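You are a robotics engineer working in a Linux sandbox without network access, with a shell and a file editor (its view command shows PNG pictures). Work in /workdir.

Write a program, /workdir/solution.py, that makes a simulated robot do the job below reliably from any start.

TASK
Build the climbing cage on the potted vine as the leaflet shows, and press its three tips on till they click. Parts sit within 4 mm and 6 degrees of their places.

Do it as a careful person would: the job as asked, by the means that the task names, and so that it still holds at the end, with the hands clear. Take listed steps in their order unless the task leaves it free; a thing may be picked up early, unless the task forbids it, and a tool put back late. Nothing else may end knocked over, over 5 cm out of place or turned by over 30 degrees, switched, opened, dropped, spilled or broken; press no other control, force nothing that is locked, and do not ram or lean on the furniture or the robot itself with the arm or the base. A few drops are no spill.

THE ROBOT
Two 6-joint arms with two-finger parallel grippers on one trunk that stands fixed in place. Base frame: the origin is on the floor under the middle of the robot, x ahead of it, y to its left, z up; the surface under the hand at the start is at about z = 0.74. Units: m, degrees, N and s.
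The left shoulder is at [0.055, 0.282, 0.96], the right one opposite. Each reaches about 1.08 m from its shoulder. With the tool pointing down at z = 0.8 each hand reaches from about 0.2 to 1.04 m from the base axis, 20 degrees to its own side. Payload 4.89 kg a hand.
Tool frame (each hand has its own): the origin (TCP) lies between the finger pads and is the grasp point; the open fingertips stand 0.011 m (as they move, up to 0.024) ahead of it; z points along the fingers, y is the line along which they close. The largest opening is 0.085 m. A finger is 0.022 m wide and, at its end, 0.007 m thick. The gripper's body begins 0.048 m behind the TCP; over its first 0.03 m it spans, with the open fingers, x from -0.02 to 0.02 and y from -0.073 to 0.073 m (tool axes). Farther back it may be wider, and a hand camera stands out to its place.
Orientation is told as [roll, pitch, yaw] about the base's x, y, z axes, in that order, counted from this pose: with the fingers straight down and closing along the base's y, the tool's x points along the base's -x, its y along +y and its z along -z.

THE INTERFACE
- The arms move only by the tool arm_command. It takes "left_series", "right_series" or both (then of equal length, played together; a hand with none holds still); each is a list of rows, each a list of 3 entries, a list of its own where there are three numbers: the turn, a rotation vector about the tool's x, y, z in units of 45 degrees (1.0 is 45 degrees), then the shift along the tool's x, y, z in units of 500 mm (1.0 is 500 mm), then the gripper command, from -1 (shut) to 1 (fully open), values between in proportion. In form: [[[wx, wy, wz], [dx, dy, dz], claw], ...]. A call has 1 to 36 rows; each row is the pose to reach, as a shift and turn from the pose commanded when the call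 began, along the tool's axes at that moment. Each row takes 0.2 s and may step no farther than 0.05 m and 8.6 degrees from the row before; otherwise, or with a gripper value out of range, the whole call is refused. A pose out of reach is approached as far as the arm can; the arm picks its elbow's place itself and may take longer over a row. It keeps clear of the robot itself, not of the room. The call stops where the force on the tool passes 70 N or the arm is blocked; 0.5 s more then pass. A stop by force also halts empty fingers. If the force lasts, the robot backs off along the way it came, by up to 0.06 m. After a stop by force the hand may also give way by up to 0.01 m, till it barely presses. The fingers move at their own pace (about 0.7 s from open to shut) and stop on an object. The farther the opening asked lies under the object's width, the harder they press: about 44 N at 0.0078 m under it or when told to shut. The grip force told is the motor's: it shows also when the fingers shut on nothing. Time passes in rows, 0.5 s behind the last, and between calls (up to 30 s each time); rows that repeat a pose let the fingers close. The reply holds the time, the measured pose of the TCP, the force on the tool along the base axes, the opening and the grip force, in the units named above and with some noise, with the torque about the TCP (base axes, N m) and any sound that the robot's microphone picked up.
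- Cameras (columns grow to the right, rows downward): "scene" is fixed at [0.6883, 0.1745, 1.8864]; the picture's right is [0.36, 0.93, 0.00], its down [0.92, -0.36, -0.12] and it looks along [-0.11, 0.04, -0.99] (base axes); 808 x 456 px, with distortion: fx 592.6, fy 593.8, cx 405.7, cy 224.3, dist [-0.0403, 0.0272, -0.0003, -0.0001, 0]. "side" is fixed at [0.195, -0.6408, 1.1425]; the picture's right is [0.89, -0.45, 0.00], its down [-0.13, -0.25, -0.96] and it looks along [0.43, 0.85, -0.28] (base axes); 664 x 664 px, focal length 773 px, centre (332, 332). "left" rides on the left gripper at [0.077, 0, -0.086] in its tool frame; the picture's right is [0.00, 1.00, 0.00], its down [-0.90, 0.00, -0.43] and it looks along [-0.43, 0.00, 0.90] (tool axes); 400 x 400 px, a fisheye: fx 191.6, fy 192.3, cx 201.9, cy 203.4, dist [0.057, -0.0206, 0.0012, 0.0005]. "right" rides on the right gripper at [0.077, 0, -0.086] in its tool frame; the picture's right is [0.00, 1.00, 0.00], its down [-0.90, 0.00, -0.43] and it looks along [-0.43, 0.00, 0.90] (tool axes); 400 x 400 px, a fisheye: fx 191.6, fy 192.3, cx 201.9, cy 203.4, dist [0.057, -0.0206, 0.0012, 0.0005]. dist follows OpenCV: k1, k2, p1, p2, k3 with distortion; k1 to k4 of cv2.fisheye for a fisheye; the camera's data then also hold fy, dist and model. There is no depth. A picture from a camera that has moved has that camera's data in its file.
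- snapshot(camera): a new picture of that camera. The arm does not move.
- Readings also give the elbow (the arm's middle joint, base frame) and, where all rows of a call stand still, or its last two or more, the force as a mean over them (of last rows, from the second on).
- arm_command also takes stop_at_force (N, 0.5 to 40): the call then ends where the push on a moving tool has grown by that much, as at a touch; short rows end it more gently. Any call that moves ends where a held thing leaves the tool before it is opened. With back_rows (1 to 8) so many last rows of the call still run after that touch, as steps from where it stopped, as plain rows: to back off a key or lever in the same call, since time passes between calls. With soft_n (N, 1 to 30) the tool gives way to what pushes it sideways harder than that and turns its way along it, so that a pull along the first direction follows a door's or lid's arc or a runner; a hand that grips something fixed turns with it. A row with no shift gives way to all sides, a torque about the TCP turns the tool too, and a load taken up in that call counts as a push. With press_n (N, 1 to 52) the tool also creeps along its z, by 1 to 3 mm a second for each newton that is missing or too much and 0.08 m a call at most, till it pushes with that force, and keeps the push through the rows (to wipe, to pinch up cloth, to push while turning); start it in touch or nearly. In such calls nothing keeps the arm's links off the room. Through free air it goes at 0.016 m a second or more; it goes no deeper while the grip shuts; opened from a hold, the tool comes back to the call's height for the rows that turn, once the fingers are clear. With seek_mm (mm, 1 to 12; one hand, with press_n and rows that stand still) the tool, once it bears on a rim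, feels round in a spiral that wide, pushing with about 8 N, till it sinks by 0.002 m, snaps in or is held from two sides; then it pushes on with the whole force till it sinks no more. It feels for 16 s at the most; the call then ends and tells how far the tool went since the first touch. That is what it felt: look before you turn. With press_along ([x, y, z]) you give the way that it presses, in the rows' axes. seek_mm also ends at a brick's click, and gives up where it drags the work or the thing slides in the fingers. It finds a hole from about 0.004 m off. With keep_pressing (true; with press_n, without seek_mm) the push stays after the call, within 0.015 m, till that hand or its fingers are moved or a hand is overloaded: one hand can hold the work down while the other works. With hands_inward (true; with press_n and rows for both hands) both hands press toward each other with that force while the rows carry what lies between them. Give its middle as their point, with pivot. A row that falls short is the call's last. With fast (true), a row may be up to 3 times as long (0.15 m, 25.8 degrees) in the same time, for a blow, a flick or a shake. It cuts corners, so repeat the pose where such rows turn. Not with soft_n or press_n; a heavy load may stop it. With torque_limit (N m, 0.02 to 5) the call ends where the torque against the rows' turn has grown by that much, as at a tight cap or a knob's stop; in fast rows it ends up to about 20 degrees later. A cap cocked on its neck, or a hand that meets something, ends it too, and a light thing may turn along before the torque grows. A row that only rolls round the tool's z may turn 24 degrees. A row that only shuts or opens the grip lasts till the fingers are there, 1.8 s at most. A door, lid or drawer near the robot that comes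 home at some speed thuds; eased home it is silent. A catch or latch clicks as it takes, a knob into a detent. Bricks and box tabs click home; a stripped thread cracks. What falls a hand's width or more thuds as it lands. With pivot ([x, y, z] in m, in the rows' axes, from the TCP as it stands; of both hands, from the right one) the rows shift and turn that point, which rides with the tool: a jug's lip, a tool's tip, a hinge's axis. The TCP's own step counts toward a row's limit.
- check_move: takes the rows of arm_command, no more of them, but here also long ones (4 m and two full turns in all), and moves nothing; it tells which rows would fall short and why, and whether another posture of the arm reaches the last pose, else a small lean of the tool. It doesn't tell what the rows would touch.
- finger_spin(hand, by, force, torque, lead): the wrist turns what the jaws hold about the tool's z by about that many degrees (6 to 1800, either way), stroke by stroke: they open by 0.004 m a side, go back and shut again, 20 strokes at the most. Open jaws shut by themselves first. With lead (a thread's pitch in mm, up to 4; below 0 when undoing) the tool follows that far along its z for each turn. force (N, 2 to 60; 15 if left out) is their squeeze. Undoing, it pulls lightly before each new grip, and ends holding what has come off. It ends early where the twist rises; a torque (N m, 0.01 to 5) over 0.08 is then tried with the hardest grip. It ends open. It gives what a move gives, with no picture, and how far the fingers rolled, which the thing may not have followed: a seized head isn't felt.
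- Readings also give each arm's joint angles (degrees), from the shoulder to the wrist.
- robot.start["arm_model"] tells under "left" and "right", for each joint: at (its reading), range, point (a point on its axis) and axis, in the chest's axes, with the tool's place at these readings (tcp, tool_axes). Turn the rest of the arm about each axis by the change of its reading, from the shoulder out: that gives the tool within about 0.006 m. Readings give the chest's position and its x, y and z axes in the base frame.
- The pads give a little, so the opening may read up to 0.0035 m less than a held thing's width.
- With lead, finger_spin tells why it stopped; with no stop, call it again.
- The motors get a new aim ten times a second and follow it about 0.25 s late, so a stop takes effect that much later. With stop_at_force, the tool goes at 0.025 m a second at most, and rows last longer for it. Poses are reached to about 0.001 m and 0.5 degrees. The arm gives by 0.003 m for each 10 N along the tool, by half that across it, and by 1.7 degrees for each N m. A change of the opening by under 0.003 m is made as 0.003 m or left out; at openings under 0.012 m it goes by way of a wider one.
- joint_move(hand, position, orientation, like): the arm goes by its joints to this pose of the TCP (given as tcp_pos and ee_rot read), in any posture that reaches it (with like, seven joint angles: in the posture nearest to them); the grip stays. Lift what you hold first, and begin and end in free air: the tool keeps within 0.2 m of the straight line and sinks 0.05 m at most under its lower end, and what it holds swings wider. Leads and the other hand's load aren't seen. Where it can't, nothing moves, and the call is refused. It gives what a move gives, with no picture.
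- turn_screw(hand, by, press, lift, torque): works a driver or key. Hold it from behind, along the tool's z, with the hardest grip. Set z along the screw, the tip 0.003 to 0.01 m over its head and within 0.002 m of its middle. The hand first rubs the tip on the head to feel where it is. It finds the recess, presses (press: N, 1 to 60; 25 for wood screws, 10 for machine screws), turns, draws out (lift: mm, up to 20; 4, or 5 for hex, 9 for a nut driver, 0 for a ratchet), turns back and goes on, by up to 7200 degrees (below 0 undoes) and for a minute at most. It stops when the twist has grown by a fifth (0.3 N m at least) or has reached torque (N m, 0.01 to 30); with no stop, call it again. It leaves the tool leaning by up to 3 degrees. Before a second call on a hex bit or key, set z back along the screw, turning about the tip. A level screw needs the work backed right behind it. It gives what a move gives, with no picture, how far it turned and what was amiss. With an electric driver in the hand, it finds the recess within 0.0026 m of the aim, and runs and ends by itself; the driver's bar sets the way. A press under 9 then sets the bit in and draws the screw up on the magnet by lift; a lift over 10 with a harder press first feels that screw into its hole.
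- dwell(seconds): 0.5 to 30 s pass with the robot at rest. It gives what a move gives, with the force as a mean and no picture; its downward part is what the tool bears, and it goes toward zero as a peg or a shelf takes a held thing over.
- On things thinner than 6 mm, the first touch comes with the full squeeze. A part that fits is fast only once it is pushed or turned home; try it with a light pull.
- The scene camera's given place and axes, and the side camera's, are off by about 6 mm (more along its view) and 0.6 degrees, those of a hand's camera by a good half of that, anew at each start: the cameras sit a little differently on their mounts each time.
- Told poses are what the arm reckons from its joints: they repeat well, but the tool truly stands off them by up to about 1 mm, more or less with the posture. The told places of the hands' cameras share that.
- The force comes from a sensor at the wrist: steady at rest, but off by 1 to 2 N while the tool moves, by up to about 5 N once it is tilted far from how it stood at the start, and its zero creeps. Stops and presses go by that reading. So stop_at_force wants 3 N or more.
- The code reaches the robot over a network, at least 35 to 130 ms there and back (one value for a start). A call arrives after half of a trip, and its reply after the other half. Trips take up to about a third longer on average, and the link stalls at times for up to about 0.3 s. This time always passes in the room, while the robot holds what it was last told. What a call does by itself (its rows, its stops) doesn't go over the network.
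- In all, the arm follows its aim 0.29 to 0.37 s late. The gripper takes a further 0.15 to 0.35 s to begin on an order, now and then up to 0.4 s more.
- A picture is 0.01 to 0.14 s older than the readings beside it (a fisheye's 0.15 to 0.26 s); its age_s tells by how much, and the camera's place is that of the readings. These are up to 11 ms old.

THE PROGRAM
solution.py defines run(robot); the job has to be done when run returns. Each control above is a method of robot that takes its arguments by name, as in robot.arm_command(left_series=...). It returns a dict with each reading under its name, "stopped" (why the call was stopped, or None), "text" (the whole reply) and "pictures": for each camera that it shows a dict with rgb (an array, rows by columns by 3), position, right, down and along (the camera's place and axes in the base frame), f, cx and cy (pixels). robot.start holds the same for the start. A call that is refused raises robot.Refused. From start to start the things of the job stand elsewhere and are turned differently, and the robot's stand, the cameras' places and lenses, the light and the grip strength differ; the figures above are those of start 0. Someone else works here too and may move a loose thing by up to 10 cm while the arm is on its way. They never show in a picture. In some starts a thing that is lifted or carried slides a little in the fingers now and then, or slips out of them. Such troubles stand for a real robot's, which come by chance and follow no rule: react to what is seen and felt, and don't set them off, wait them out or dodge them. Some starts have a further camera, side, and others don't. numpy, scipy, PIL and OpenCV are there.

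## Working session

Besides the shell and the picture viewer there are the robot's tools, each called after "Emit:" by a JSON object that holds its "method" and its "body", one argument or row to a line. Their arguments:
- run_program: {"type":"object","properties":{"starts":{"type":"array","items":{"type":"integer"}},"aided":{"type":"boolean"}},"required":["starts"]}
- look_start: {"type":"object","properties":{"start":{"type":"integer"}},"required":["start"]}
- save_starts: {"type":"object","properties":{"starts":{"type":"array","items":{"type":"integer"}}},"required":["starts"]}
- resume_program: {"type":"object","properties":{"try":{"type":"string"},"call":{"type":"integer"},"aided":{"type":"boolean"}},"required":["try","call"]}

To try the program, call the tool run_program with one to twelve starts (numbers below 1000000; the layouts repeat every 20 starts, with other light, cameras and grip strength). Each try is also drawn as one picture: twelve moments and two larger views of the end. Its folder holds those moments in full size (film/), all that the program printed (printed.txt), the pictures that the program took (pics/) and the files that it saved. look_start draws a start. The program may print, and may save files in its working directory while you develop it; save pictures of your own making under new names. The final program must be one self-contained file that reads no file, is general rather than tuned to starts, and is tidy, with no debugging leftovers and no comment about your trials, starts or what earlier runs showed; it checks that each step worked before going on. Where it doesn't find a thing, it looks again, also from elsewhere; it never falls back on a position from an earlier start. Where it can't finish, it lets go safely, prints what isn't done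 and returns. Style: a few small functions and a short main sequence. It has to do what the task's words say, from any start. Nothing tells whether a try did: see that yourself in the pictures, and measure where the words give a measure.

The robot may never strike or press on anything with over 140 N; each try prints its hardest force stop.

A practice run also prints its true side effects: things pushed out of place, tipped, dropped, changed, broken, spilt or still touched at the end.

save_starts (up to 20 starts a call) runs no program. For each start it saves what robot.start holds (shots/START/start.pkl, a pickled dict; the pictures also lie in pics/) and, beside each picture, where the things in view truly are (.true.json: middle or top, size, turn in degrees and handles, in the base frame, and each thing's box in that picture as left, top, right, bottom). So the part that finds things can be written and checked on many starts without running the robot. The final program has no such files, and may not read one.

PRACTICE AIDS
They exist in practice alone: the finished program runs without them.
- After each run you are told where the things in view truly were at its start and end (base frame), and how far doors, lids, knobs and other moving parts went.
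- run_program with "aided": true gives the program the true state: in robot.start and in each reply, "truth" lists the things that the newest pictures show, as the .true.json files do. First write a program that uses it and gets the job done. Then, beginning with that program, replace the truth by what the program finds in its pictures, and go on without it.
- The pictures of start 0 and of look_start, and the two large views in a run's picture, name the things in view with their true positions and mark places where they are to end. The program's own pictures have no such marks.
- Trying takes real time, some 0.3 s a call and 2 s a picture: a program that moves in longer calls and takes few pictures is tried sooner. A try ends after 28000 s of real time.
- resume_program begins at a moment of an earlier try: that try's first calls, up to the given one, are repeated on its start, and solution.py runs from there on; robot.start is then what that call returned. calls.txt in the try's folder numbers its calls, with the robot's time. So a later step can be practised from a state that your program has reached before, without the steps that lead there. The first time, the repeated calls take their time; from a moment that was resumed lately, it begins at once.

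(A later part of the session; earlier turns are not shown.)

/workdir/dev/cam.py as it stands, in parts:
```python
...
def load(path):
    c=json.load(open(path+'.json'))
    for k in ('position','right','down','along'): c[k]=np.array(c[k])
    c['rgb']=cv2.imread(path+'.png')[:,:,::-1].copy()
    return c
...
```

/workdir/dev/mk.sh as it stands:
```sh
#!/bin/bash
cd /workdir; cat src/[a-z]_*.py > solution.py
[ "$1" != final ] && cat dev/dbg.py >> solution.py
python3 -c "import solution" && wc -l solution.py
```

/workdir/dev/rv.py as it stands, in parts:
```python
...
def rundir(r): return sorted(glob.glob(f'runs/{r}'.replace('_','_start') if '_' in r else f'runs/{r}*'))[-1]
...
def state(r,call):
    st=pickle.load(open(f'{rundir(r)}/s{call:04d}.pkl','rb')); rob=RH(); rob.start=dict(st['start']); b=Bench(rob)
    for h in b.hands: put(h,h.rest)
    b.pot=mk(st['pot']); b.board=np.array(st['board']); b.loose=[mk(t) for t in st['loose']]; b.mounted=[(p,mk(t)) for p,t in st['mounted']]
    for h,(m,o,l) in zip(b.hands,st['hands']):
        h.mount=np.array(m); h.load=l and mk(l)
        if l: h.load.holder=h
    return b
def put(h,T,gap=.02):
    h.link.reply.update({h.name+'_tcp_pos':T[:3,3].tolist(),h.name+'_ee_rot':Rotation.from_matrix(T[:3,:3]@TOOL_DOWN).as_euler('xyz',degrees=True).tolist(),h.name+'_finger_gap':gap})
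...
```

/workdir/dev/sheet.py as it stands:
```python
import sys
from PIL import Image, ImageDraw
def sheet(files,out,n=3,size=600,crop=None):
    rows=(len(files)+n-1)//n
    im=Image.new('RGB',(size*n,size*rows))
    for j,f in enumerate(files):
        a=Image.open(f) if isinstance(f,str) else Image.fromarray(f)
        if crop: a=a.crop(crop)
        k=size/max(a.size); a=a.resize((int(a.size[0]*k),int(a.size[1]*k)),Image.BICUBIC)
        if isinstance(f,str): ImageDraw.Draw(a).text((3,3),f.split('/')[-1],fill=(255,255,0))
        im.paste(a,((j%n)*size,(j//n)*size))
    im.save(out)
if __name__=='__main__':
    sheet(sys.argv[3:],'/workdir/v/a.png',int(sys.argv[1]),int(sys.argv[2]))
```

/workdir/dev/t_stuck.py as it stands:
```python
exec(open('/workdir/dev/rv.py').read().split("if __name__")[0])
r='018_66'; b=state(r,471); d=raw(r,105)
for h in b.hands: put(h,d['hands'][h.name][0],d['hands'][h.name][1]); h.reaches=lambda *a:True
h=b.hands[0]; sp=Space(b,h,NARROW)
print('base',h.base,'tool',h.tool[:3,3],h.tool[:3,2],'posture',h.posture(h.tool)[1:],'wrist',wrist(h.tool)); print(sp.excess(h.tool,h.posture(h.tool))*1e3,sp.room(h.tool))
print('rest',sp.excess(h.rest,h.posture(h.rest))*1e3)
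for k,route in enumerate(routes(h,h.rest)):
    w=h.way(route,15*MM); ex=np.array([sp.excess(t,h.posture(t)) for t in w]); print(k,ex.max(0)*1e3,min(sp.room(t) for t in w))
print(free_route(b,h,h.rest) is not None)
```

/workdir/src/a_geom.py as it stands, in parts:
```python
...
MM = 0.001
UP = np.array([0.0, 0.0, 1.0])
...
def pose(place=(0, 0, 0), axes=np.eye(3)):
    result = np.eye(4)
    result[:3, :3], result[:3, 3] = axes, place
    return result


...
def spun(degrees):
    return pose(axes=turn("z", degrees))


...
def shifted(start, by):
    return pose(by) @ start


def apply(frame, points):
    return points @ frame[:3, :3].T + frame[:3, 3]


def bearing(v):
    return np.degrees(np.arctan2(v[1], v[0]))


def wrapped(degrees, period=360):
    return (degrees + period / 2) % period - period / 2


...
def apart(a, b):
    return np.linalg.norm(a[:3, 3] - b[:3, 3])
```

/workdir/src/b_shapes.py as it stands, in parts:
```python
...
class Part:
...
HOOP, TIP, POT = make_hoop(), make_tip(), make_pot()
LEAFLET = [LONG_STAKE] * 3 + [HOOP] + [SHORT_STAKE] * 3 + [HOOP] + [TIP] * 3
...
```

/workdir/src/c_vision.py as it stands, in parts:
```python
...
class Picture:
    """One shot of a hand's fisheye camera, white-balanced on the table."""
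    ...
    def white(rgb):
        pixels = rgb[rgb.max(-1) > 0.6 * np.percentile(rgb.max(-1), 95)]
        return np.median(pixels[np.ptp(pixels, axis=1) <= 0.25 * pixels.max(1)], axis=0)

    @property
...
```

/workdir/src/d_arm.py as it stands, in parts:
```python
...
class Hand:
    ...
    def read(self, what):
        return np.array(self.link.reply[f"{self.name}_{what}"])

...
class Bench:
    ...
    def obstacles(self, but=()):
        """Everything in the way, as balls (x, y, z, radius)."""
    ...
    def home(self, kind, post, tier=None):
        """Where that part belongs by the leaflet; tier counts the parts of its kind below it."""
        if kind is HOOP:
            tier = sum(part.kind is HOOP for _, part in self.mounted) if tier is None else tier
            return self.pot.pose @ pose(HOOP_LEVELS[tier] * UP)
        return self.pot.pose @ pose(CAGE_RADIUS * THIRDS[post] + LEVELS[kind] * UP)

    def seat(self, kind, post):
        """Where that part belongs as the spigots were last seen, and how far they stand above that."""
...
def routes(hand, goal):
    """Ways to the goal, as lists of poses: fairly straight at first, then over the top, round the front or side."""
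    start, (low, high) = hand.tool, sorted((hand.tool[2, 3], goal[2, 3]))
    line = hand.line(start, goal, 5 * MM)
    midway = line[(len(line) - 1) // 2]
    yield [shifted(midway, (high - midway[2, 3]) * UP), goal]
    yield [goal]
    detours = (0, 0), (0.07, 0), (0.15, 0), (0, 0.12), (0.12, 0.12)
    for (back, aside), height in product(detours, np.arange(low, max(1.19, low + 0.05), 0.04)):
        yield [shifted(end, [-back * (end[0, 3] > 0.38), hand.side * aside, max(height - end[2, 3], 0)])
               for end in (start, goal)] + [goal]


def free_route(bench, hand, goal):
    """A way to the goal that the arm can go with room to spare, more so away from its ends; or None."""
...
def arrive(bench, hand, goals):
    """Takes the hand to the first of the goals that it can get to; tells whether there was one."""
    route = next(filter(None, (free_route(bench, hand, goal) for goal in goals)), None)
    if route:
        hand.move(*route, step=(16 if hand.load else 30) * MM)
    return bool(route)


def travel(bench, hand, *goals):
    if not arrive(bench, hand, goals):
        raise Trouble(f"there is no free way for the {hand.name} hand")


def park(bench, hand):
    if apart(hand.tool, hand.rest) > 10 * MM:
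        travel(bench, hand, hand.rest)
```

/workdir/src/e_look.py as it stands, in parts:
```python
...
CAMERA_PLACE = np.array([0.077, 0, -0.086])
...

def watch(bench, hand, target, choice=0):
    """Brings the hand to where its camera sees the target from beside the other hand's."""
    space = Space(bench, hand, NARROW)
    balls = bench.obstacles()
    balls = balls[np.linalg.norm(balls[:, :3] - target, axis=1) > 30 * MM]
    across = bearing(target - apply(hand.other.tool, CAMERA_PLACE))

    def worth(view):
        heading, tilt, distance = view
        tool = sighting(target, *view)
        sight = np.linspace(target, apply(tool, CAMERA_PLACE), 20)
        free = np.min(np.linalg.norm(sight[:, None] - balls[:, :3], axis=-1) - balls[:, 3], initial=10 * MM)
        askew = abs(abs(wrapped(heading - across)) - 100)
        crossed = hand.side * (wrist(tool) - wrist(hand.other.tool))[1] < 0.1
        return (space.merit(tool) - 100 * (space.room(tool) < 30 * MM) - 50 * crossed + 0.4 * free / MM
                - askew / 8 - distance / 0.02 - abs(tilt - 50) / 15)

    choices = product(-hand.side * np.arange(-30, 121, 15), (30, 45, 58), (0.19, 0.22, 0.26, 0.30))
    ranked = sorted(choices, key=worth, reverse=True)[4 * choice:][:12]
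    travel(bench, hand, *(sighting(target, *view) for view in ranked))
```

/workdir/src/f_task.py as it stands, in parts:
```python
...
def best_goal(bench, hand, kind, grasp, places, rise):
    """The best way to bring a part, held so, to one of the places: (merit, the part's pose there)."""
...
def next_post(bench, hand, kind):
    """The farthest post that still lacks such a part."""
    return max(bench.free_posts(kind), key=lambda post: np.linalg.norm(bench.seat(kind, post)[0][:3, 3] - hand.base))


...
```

```bash
cd /workdir; grep -A45 '#226 l' runs/018_start64/log.txt | grep -v '^  t' | cut -c1-200 | grep -i 'hoop' | head -8; echo; grep -B28 -A26 'TROUBLE' runs/018_start77/log.txt | cut -c1-200; python3 dev/rv.py 018_77 23 24 26
```

```text
!! TROUBLE take the fingers missed the hoop
 find#39 hoop [58, 59, 60]  [567.  472.5 749.1] lean 0.4/-11 m0.90/1225;  [567.7 599.2 749.1] lean 0.3/27 m0.91/1085
== fetch #285 hoop
== inspect #285 left hoop [567.  472.5 749.1] lean 0.4/-11 m0.90/1225
 find#42 hoop [64, 65]  [567.  472.4 749. ] lean 0.1/63 m0.93/988
== take #295 left hoop [567.  472.4 749. ] lean 0.1/63 m0.93/1225
 fit#43 [66] hoop [567.3 472.6 748.9] lean 0.1/-30 m0.95/425 moved [ 0.3  0.2 -0.1] 0.2deg

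 find#20 long stake [31, 32]  [695.3 -60.4 749.9] lean 0.2/-85 m0.97/314
== take #145 right long stake [695.3 -60.4 749.9] lean 0.2/-85 m0.97/977
  t213.3 #147 r n10  at [668.9 -75.5 879.1] err [-0.8  0.1  0.6] F[ 0.8 -0.6  1.3] gap 26.9 j6 -12 
 fit#21 [33] long stake [695.3 -60.4 749.7] lean 0.7/-148 m1.00/211 moved [ 0.   0.1 -0.2] 0.6deg
  t216.1 #150 r n4  at [682.8 -68.5 852.3] err [ 0.1 -0.5 -0.2] F[ 0.6 -0.4  1.7] gap 26.9 j6 -11 
  t218.5 #151 r n8 {'stop_at_force': 6} at [692.2 -62.2 835.6] err [0.8 0.8 0.4] F[ 0.7 -0.6  1.5] gap 26.9 j6 -12 
  t220.0 #152 r n1  at [692.2 -62.2 835.6] err [0. 0. 0.] F[ 0.8 -0.6  1.4] gap 15.6 j6 -12 
== mount #152 right
  t222.2 #153 r n7  at [691.7 -62.3 860.2] err [-0.5 -0.1 -0.4] F[ 0.9 -0.5  0.4] gap 15.6 j6 -12 
  t223.6 #154 r n3  at [691.8 -62.3 885.5] err [0.1 0.  0.3] F[ 0.8 -0.3  1. ] gap 15.6 j6 -12 
== try_on #154 right
  t228.5 #156 r n20  at [ 621.   104.2 1061.4] err [-0.4 -0.8  0.5] F[ 1.2 -0.6  1. ] gap 15.6 j6 -18 
  t232.9 #157 r n18 {'stop_at_force': 5} at [621.5 105.  971.8] err [ 0.1 -0.   0. ] F[ 1.1 -0.6  1.3] gap 15.6 j6 -18 
  t237.3 #159 l n16  at [ 559.5  216.6 1028.4] err [-1.  -0.5 -1.5] F[-0.8 -0.4  0.8] gap 20.5 j6 -64 
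 fit#22 [34, 35] [573.7 131.6 740.3] 0.69/200 0.72/250 | long stake* [39.1 -0.2 78.6] lean 152.6/-180 m0.89/177 moved [-0.7  0.1  2.7] 2.5deg
  t240.3 #163 r n4  at [622.2 107.3 953.1] err [-0.1 -0.2  0. ] F[ 0.8 -0.4  1.3] gap 15.6 j6 -18 
 fit#23 [36, 37] [573.5 131.7 740.5] 0.70/201 0.69/237 | long stake* [38.8 -0.2 80. ] lean 152.4/-180 m0.91/153 moved [-0.2  0.   1.4] 0.1deg
  t242.9 #167 r n2  at [621.5 107.2 950.5] err [0.1 0.3 0.1] F[ 0.7 -0.5  1. ] gap 15.6 j6 -18 
  t246.2 #168 r n28 {'stop_at_force': 5} at [622.7 107.8 937.7] err [ 1.3  0.9 20.3] F[2.9 0.6 0.4] gap 15.6 j6 -18 |stopped in row 14 (right hand): the force on the tool changed by as much as was ask
  t248.0 #169 r n5  at [620.2 106.5 954.7] err [-1.2 -0.4  0.3] F[ 0.9 -0.8  0.5] gap 15.6 j6 -18 
 fit#24 [38, 39] [573.7 131.4 740.5] 0.66/190 0.70/241 | long stake* [38.1 -0.3 84.6] lean 153.2/-180 m0.86/157 moved [-0.8 -0.1  4.6] 0.8deg
  t250.5 #173 r n1  at [620.4 104.7 957.9] err [ 0.  -0.4 -0.3] F[ 1.3 -0.4  0.8] gap 15.6 j6 -18 
 fit#25 [40, 41] [573.7 131.5 740.5] 0.73/201 0.74/252 | long stake* [37.8 -0.3 87. ] lean 153.9/-180 m0.79/150 moved [-0.3 -0.   2.4] 0.7deg
  t252.9 #177 r n1  at [620.6 105.2 960.6] err [ 0.2 -0.   0.3] F[ 0.9 -0.5  0.4] gap 15.6 j6 -18 
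 fit#26 [42, 43] [573.7 131.5 740.6] 0.66/179 0.71/238 | long stake* [37.1 -0.3 88.7] lean 154.8/-180 m0.78/153 moved [-0.7 -0.   1.7] 0.9deg
  t255.8 #181 r n2  at [620.5 105.5 957.7] err [0.1 0.3 0.1] F[ 1.1 -0.6  0.8] gap 15.6 j6 -18 
  t259.4 #182 r n28 {'stop_at_force': 5} at [620.6 105.6 945. ] err [ 0.2  0.4 20.4] F[ 0.9 -0.4  1.9] gap 15.6 j6 -18 |stopped in row 15 (right hand): the force on the tool changed by as much as was 
  t261.1 #183 r n5  at [620.3 104.5 961.4] err [-0.1 -0.7 -0.2] F[ 0.8 -0.3  0.5] gap 15.6 j6 -18 
!! TROUBLE try_on the long stake won't go on
  t263.3 #184 r n7  at [620.3 104.5 986.7] err [0.  0.  0.3] F[ 0.7 -0.3  0.1] gap 15.6 j6 -18 
  t264.6 #185 r n3  at [ 620.1  104.4 1011.7] err [-0.2 -0.1  0. ] F[ 0.8 -0.2  0.1] gap 15.6 j6 -18 
== check_pot #185 left
  t272.7 #188 r n32  at [ 399.9 -329.3 1079.3] err [-0.1  0.7 -0.7] F[ 0.   0.1 -0.4] gap 15.6 j6 -8 
  t274.7 #190 l n5  at [ 558.7  175.9 1010.6] err [ 0.1 -0.2  0.1] F[-1.7 -0.4  0.4] gap 20.5 j6 -47 
  t279.9 #194 l n16  at [ 552.6  149.4 1010.7] err [0.4 0.  0.2] F[-1.8  0.3  2.4] gap 20.5 j6 46 
  t284.4 #198 l n12  at [634.1 144.2 956.7] err [-0.9  0.6  0.5] F[-0.8 -0.8 -0.1] gap 20.5 j6 0 
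 fit#27 [44, 45, 46] [573.7 131.3 740.3] 0.77/302 | long stake [569.1 185.9 830.5] lean 0.1/-175 m0.86/345 moved [1.6 0.6 0.5] 0.1deg
 fit#28 [44, 45, 46] [583.7  97.7 740. ] 0.40/168 | long stake [612.9 144.1 829.9] lean 0.3/-141 m0.10/38 moved [ 1.6 -2.8 -0.1] 0.3deg
 fit#29 [44, 45, 46] [573.8 131.4 740.3] 0.77/303 | long stake [569.2 185.9 830.5] lean 0.1/175 m0.87/346 moved [ 0.2 -0.4  0.5] 0.1deg
  t290.5 #202 l n17  at [ 402.8  510.4 1079.9] err [ 2.8  0.4 -0.1] F[-1.3 -0.3  0.6] gap 20.5 j6 -37 
== try_on #202 right
  t298.6 #205 r n32  at [ 620.3  104.8 1072.2] err [-0.3 -0.3 -0.1] F[ 0.7 -0.9  0.5] gap 15.6 j6 -18 
  t302.9 #206 r n18 {'stop_at_force': 5} at [620.6 105.5 982.4] err [0.  0.4 0.1] F[ 0.8 -0.2  1.1] gap 15.6 j6 -18 
  t306.9 #208 l n14  at [ 533.6  197.8 1031.4] err [-0.5  0.2  1.3] F[-1.7 -1.4  1.9] gap 20.5 j6 -40 
 fit#30 [47, 48] [573.7 131.6 740.2] 0.61/169 0.79/270 | long stake* [39.9 -0.4 76.5] lean 150.5/180 m0.84/185 moved [  2.8  -0.1 -12.2] 4.3deg
  t310.6 #212 r n7  at [621.2 106.6 951.8] err [-0.   0.4  0.4] F[ 0.8 -0.5  1. ] gap 15.6 j6 -18 
 fit#31 [49, 50] [573.5 131.5 740.3] 0.63/191 0.71/248 | long stake* [39.1 -0.1 79.2] lean 153.6/-180 m0.89/164 moved [-0.8  0.3  2.8] 3.1deg
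  t313.0 #216 r n1  at [622.9 108.2 953.2] err [ 0.1 -0.  -0.5] F[ 0.7 -0.7  0.7] gap 15.6 j6 -18 
 fit#32 [51, 52] [573.5 131.4 740.4] 0.63/178 0.74/263 | long stake* [39.7 -0.1 78.6] lean 152.4/-180 m0.84/160 moved [ 0.6  0.1 -0.6] 1.2deg
  t315.6 #220 r n2  at [623.  107.1 950.1] err [ 0.8 -0.3  0.6] F[ 1.2 -0.6  1.3] gap 15.6 j6 -18 
  t321.9 #221 r n28 {'stop_at_force': 5} at [622.2 107.4 917. ] err [-0.   0.   0.5] F[2.9 1.8 2.2] gap 15.6 j6 -18 
== let_go #221 right
  t323.3 #222 r n1  at [621.4 107.  915.8] err [-0.8 -0.4 -1.2] F[ 1.8 -1.9  0.7] gap 25.5 j6 -18 
  t325.4 #223 r n7  at [606.8  89.8 960.3] err [0.2 0.2 0. ] F[ 0.9 -0.6  0.2] gap 26.0 j6 -18 
 fit#33 [53, 54] [573.7 131.4 740.5] 0.60/151 0.79/250 | long stake [623.1 108.1 830.5] lean 0.3/-82 m0.89/283 moved [-0.6 -0.3  1.5] 0.3deg
```

View /workdir/v/a.png

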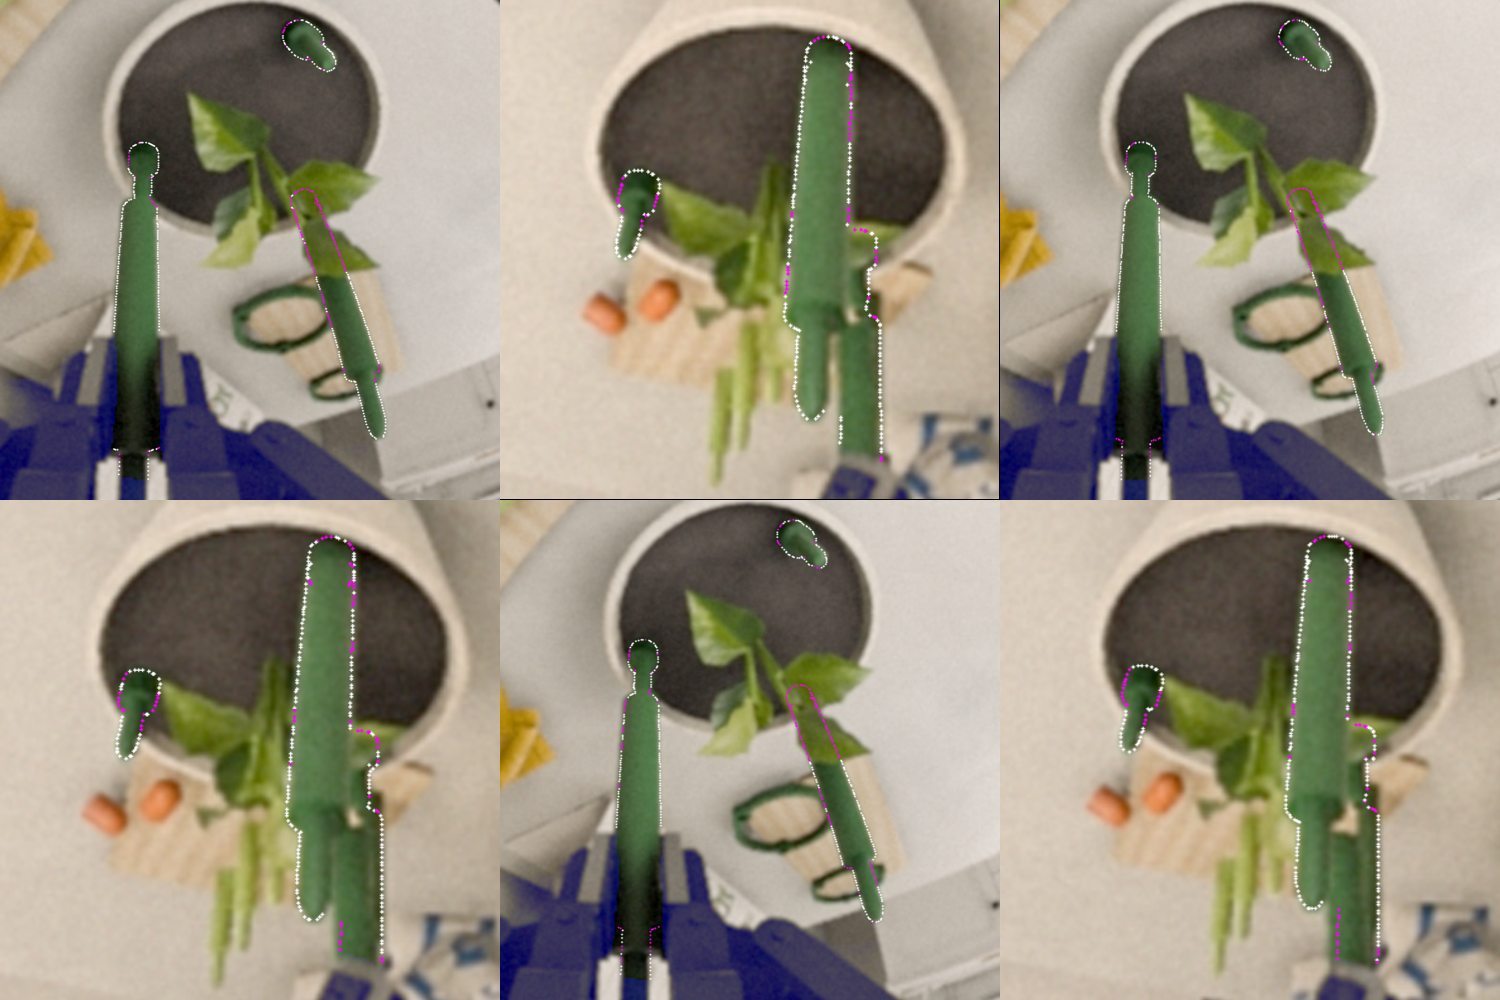

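```bash
cd /workdir; cat dev/t_watch.py; python3 - <<'E'
def sub(p,a,b):
    s=open(p).read(); assert s.count(a)==1,(p,a,s.count(a)); open(p,'w').write(s.replace(a,b))
sub('src/d_arm.py','''               for end in (start, goal)] + [goal]
''','''               for end in (start, goal)] + [goal]
    for offset in product((0.08, 0.16, -0.08), (0, 0.1, -0.1), (0, 0.08)):
        yield [shifted(midway, offset), goal]
''')
sub('src/d_arm.py','''def park(bench, hand):
    if apart(hand.tool, hand.rest) > 10 * MM:
        travel(bench, hand, hand.rest)''','''def park(bench, hand):
    """Takes the hand out of the way as far as it can; where it stays, the other hand plans round it."""
    if apart(hand.tool, hand.rest) > 10 * MM:
        arrive(bench, hand, (shifted(hand.rest, [ahead, 0, 0]) for ahead in (0, 0.1)))''')
E
python3 dev/t_stuck.py | tail -1; grep -n "park(" src/*.py
```

```text
exec(open('/workdir/dev/rv.py').read().split("if __name__")[0])
import glob
r='012_13'; call=sorted(int(f[-8:-4]) for f in glob.glob(rundir(r)+'/s0*.pkl'))[1]
rng=np.random.default_rng(int(sys.argv[1])); got={}
def travel(b,h,g,*a): got['g']=g
for trial in range(int(sys.argv[2])):
    b=state(r,call); b.loose=[]; x,y=rng.uniform(.42,.76),rng.uniform(0.0,.36)
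    b.pot.pose=pose([x,y,.74])@spun(rng.uniform(0,120)); b.board=pose([max(x,.58),y-.25,.749]); out=[]
    for kind in LEAFLET:
        hand=b.hands[0 if kind is HOOP else 1]
        for h in b.hands: put(h,h.rest)
        post=next_post(b,hand,kind); seat,standing=b.seat(kind,post)
        g=kind.grasps[0][1]; merit,goal=best_goal(b,hand,kind,g,[seat],.07); s=''
        if kind is HOOP: merit,goal,g=max(((*best_goal(b,hand,kind,g,[seat],.07),g) for c,g in kind.grasps[:4]),key=lambda o:o[0])
        if merit==-np.inf: s='NOGOAL'
        else:
            put(hand,shifted(goal@g,(standing+.028)*UP)); t=seat[:3,3]+standing*UP; watch(b,hand.other,t)
            sp=Space(b,hand.other,NARROW); eye=apply(got['g'],CAMERA_PLACE); rm=sp.room(got['g'])
            ang=abs(wrapped(bearing(t-eye)-bearing(t-apply(hand.tool,CAMERA_PLACE))))
            s=f"{ang:.0f}"+('' if rm>.03 else f'!room{rm*1e3:.0f}')
        out.append(s); b.mounted.append((post,Part(kind,b.home(kind,post))))
    print(f'{x:.2f} {y:.2f}',*out,flush=True)
True
src/d_arm.py:308:def park(bench, hand):
src/e_look.py:19:    park(bench, hand.other)
src/e_look.py:64:            park(bench, hand.other)
src/f_task.py:161:    park(bench, hand.other)
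src/f_task.py:173:        park(bench, hand.other)
src/f_task.py:279:        park(bench, hand.other)
src/f_task.py:325:        park(bench, hand)
```

```bash
cd /workdir; cat > dev/t_watch2.py <<'E'
exec(open('/workdir/dev/rv.py').read().split("if __name__")[0])
import glob
src=open('src/e_look.py').read(); src=src[src.index('def watch('):]
for a,b in zip(sys.argv[3::2],sys.argv[4::2]): assert a in src; src=src.replace(a,b)
exec(src)
r='012_13'; call=sorted(int(f[-8:-4]) for f in glob.glob(rundir(r)+'/s0*.pkl'))[1]
rng=np.random.default_rng(int(sys.argv[1])); got={}
def travel(b,h,g,*a): got['g']=g
rows=[]
for trial in range(int(sys.argv[2])):
    b=state(r,call); b.loose=[]; x,y=rng.uniform(.46,.66),rng.uniform(0.06,.27)
    b.pot.pose=pose([x,y,.74])@spun(rng.uniform(0,120)); b.board=pose([max(x,.58),y-.25,.749]); out=[]
    for kind in LEAFLET:
        hand=b.hands[0 if kind is HOOP else 1]
        for h in b.hands: put(h,h.rest)
        post=next_post(b,hand,kind); seat,standing=b.seat(kind,post)
        if kind is not HOOP:
            g=kind.grasps[0][1]; merit,goal=best_goal(b,hand,kind,g,[seat],.07)
            put(hand,shifted(goal@g,(standing+.028)*UP)); t=seat[:3,3]+standing*UP; watch(b,hand.other,t)
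            eye=apply(got['g'],CAMERA_PLACE); ang=abs(wrapped(bearing(t-eye)-bearing(t-apply(hand.tool,CAMERA_PLACE))))
            balls=b.obstacles(); balls=balls[np.linalg.norm(balls[:,:3]-t,axis=1)>.03]
            fr=lambda bl:np.min(np.linalg.norm(np.linspace(t+.007*UP,eye,60)[:,None]-bl[:,:3],axis=-1)-bl[:,3],initial=.03)*1e3
            rows.append((LEAFLET.index(kind),fr(balls),fr(balls[balls[:,3]<.0089]),ang,np.linalg.norm(eye-t)*1e3))
        b.mounted.append((post,Part(kind,b.home(kind,post))))
rows=np.array(rows)
for k in (0,4,8):
    q=rows[rows[:,0]==k]; print(k,len(q),'all<0',(q[:,1]<0).sum(),'all<5',(q[:,1]<5).sum(),'stakes<6',(q[:,2]<6).sum(),'angle',np.percentile(q[:,3],[0,10,50,90,100]),'dist',np.percentile(q[:,4],[50,90,100]))
E
(python3 dev/t_watch2.py 1 25 > /tmp/w1) & python3 dev/t_watch2.py 1 25 '0.4 * free' '1.2 * free' 'sight = np.linspace(target, apply(tool, CAMERA_PLACE), 20)' 'sight = np.linspace(target + 4 * MM * UP, apply(tool, CAMERA_PLACE), 30)' > /tmp/w2; wait; cat /tmp/w1 /tmp/w2
```

```text
0 75 all<0 2 all<5 5 stakes<6 2 angle [ 56.39  85.74 111.28 141.99 161.63] dist [300.39 300.39 300.39]
4 75 all<0 0 all<5 0 stakes<6 0 angle [ 75.  90. 105. 120. 135.] dist [300.39 300.39 300.39]
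8 75 all<0 0 all<5 0 stakes<6 0 angle [ 90.  90. 105. 105. 105.] dist [260.34 260.34 260.34]
0 75 all<0 0 all<5 0 stakes<6 0 angle [ 56.39  80.35 111.38 143.87 161.63] dist [300.39 300.39 300.39]
4 75 all<0 0 all<5 0 stakes<6 0 angle [ 75.  90. 105. 120. 135.] dist [300.39 300.39 300.39]
8 75 all<0 0 all<5 0 stakes<6 0 angle [ 90.  90. 105. 105. 105.] dist [260.34 260.34 260.34]
```

```bash
cd /workdir; python3 - <<'E'
def sub(p,a,b):
    s=open(p).read(); assert s.count(a)==1,(p,a,s.count(a)); open(p,'w').write(s.replace(a,b))
sub('src/e_look.py','0.4 * free','1.2 * free')
sub('src/e_look.py','sight = np.linspace(target, apply(tool, CAMERA_PLACE), 20)','sight = np.linspace(target + 4 * MM * UP, apply(tool, CAMERA_PLACE), 30)')
E
dev/mk.sh; grep -A75 '== try_on #231' runs/018_start63/log.txt | grep -v '^  t' | cut -c1-220 | head -40;  grep -c . runs/018_start78/log.txt; grep -B3 -A8 'stopped in row' runs/018_start78/log.txt | grep 'stopped' | grep -v "'stop_at_force': \(5\|20\)" | cut -c1-200
```

```text
1452 solution.py
== try_on #231 left
!! TROUBLE try_on the hoop slipped out
!! TROUBLE mount the hoop slipped out
== build #239
== locate_pot #244
 fit#32 [54, 55, 56, 57] [615.7 250.9 740.2] 0.29/112 0.58/169 0.58/173 | long stake [561.4 260.5 830.3] lean 0.3/60 m0.58/221 moved [-2.6 -1.5  0.3] 0.3deg
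 fit#33 [54, 55, 56, 57] [616.5 250.9 740. ] 0.32/119 0.60/174 0.58/170 | long stake [561.6 260.7 830. ] lean 0.4/23 m0.57/219 moved [-8.5 -8.8  0. ] 0.4deg
 fit#34 [54, 55, 56, 57] [648.1 253.7 740.2] 0.21/64 0.20/27 0.57/167 | long stake [608.9 293.  830.3] lean 1.3/107 m0.07/27 moved [-3.1 -1.   0.3] 1.3deg
 fit#35 [54, 55, 56, 57] [617.5 252.6 739.8] 0.31/116 0.60/180 0.59/170 | long stake [563.  262.2 830.2] lean 0.1/104 m0.57/219 moved [-12.1 -13.    0.2] 0.1deg
 fit#36 [54, 55, 56, 57] [615.2 250.7 740.2] 0.30/117 0.60/175 0.57/169 | long stake [560.9 260.3 830.3] lean 0.3/53 m0.58/221 moved [ 0.  -0.4  0.3] 0.3deg
== check_pot #262 left
 fit#37 [58, 59, 60] [616.  250.7 740.3] 0.76/204 0.49/218 0.54/234 | long stake [561.8 260.3 830.6] lean 0.5/89 m0.52/248 moved [0.3 3.7 0.6] 0.5deg
 fit#38 [58, 59, 60] [600.8 221.4 740.1] 0.38/95 0.03/14 0.09/44 | long stake [561.9 260.3 830.2] lean 0.4/101 m0.53/241 moved [-2.1 -0.9  0.2] 0.4deg
 fit#39 [58, 59, 60] [597.6 302.3 740.1] 0.53/133 0.01/3 0.49/214 | long stake [562.3 260.2 830.1] lean 0.3/92 m0.49/228 moved [-2.6  5.3  0.1] 0.3deg
 fit#40 [58, 59, 60] [617.2 294.4 740.2] 0.16/41 0.08/31 0.20/85 | long stake [578.6 333.4 830.3] lean 0.1/46 m0.06/28 moved [1.1 0.8 0.3] 0.1deg
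 fit#41 [58, 59, 60] [616.1 251.2 740.3] 0.75/203 0.49/218 0.54/235 | long stake [562.  260.7 830.6] lean 0.6/88 m0.51/244 moved [-1.3 -1.4  0.6] 0.6deg
== locate_parts #274
 find#42 hoop [61, 62, 63]  [672.3 649.2 749.5] lean 0.1/112 m0.93/992
 find#43 short stake [64, 65, 66]  [690.1 -32.1 748.6] lean 0.1/0 m0.91/276;  [689.6  91.3 749.3] lean 0.3/1 m0.89/254;  [690.2  29.6 748.2] lean 0.2/-23 m0.89/254
 find#44 tip [64, 65, 66]  [664.8 -37.4 758.4] lean 89.3/166 m0.98/161;  [726.8 -86.6 748.2] lean 86.0/175 m0.96/141;  [790.    2.6 747. ] lean 53.1/-156 m0.81/62
== fetch #300 hoop
== search #300 hoop
 find#45 hoop [67, 68, 69]  [616.8 250.8 929.9] lean 0.2/-7 m0.90/863
== inspect #312 left hoop [616.8 250.8 929.9] lean 0.2/-7 m0.90/863
 find#46 hoop [70, 71]  [617.1 251.4 930.7] lean 0.2/-5 m0.94/892
== inspect #322 left hoop [617.1 251.4 930.7] lean 0.2/-5 m0.94/863
 find#47 hoop [72, 73]  [617.1 251.5 930.6] lean 0.2/-11 m0.94/892
== take #330 left hoop [617.1 251.5 930.6] lean 0.2/-11 m0.94/863
 fit#48 [74] hoop [617.2 251.7 930.6] lean 0.2/142 m0.92/391 moved [0.  0.2 0. ] 0.4deg
== mount #337 left
== try_on #339 left
 fit#49 [75, 76] [616.3 250.  740.3] 0.60/64 0.92/127 0.98/251 0.88/200 | hoop* [ -0.1 -54.9  25.4] lean 179.7/153 m0.92/594 moved [-0.3  0.5 -0. ] 0.1deg
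 fit#50 [77, 78] [616.2 250.2 740.3] 0.71/83 0.93/123 0.97/250 0.83/178 | hoop* [  0.1 -54.7  25.2] lean 179.7/134 m0.89/576 moved [ 0.2  0.3 -0.3] 0.1deg
== let_go #353 left
388
  t672.7 #435 r n40 {'stop_at_force': 4} at [390.3 -53.3 765.5] err [ 0.  -0.2 14.9] F[-0.8 -0.3  0.9] gap 20.9 j6 32 |stopped in row 30 (right hand): the force on the tool changed by as much as was a
```

```bash
cd /workdir; cat > dev/t_white.py <<'E'
exec(open('/workdir/dev/rv.py').read().split("if __name__")[0])
rows=[]
for d in sorted(glob.glob('runs/0[01][92378]_start*')):
    fs=sorted(glob.glob(d+'/p[0-9]*.pkl'))[::3]
    for cam in ('left','right'):
        ws=[]
        for f in fs:
            q=pickle.load(open(f,'rb'))
            if q['name']!=cam: continue
            rgb=q['data']['rgb'].astype(np.float32); px=rgb[rgb.max(-1)>0.6*np.percentile(rgb.max(-1),95)]
            w=Picture.white(rgb); ws.append([*(w/w.max()),w.max(),np.mean(np.ptp(px,axis=1)<=.25*px.max(1))])
        if ws: ws=np.array(ws); rows.append((d[5:],cam,np.median(ws,0),ws[:,4].min(),np.ptp(ws[:,:3],axis=0).max()))
rows.sort(key=lambda r:r[2][:3].min())
for r in rows[:10]: print(*r)
print(len(rows)); print(sorted(round(float(r[2][3])) for r in rows)[::8]); print(sorted(round(float(r[3]),2) for r in rows)[:10])
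E
python3 dev/t_white.py
```

```text
012_start15 left [  1.     0.9    0.8  201.     0.77] 0.6509407498987044 0.030961215496063232
013_start41 left [  1.     0.9    0.81 130.     0.72] 0.4334797472078232 0.028199970722198486
018_start77 left [  1.     0.91   0.81 193.5    0.8 ] 0.655874053170949 0.018658995628356934
017_start43 left [  1.     0.91   0.82 171.     0.84] 0.5856423047138216 0.04037553071975708
013_start43 left [  1.     0.91   0.83 170.     0.8 ] 0.5926851294400963 0.03313928842544556
013_start58 left [  1.     0.93   0.83 175.     0.79] 0.6017244816586922 0.03826087713241577
013_start42 right [  0.83   0.96   1.   189.     0.93] 0.8940788255665791 0.09131759405136108
018_start65 left [  1.     0.92   0.84 176.     0.86] 0.7271179314694135 0.025945842266082764
018_start71 left [  1.     0.93   0.84 205.     0.85] 0.6761320425068343 0.029286205768585205
017_start43 right [  1.     0.92   0.85 196.5    0.8 ] 0.5639176345344165 0.04787522554397583
119
[130, 155, 161, 166, 170, 172, 174, 176, 179, 182, 185, 188, 190, 194, 204]
[0.4, 0.43, 0.52, 0.55, 0.56, 0.56, 0.56, 0.56, 0.59, 0.59]
```

```bash
cd /workdir; python3 - <<'E'
def sub(p,a,b):
    s=open(p).read(); assert s.count(a)==1,(p,a,s.count(a)); open(p,'w').write(s.replace(a,b))
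sub('src/c_vision.py','''        return np.median(pixels[np.ptp(pixels, axis=1) <= 0.25 * pixels.max(1)], axis=0)
''','''        tint = np.ptp(pixels, axis=1) / pixels.max(1)
        return np.median(pixels[tint <= max(0.25, np.percentile(tint, 40))], axis=0)
''')
E
dev/mk.sh final; awk 'length>120' solution.py; python3 - <<'E'
import ast,re
src=open('/workdir/solution.py').read(); t=ast.parse(src)
names=[n.name for n in ast.walk(t) if isinstance(n,(ast.FunctionDef,ast.ClassDef))]+[x.id for n in t.body if isinstance(n,ast.Assign) for tg in n.targets for x in ast.walk(tg) if isinstance(x,ast.Name)]+[a.name for n in t.body if isinstance(n,(ast.Import,ast.ImportFrom)) for a in n.names if not a.asname]
print('unused',[n for n in names if len(re.findall(r'\b'+n+r'\b',src))<2])
print('longest',sorted(((n.end_lineno-n.lineno+1,n.name) for n in ast.walk(t) if isinstance(n,ast.FunctionDef)),reverse=True)[:8])
E
grep -n -i 'open(\|pickle\|truth\|debug\|trial' solution.py; (timeout 550 python3 dev/fake.py 6 2>&1 | tail -3) & (timeout 550 python3 dev/fake.py 15 2>&1 | tail -3); wait
```

```text
1379 solution.py
unused []
longest [(23, 'edge_equations'), (22, 'best_stroke'), (21, 'guesses'), (21, 'fit'), (20, 'watch'), (20, 'try_on'), (19, 'take'), (19, 'outline')]
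The cage is built and its tips are pressed on.
layout 15 done 11 t 681
The cage is built and its tips are pressed on.
layout 6 done 11 t 730
```

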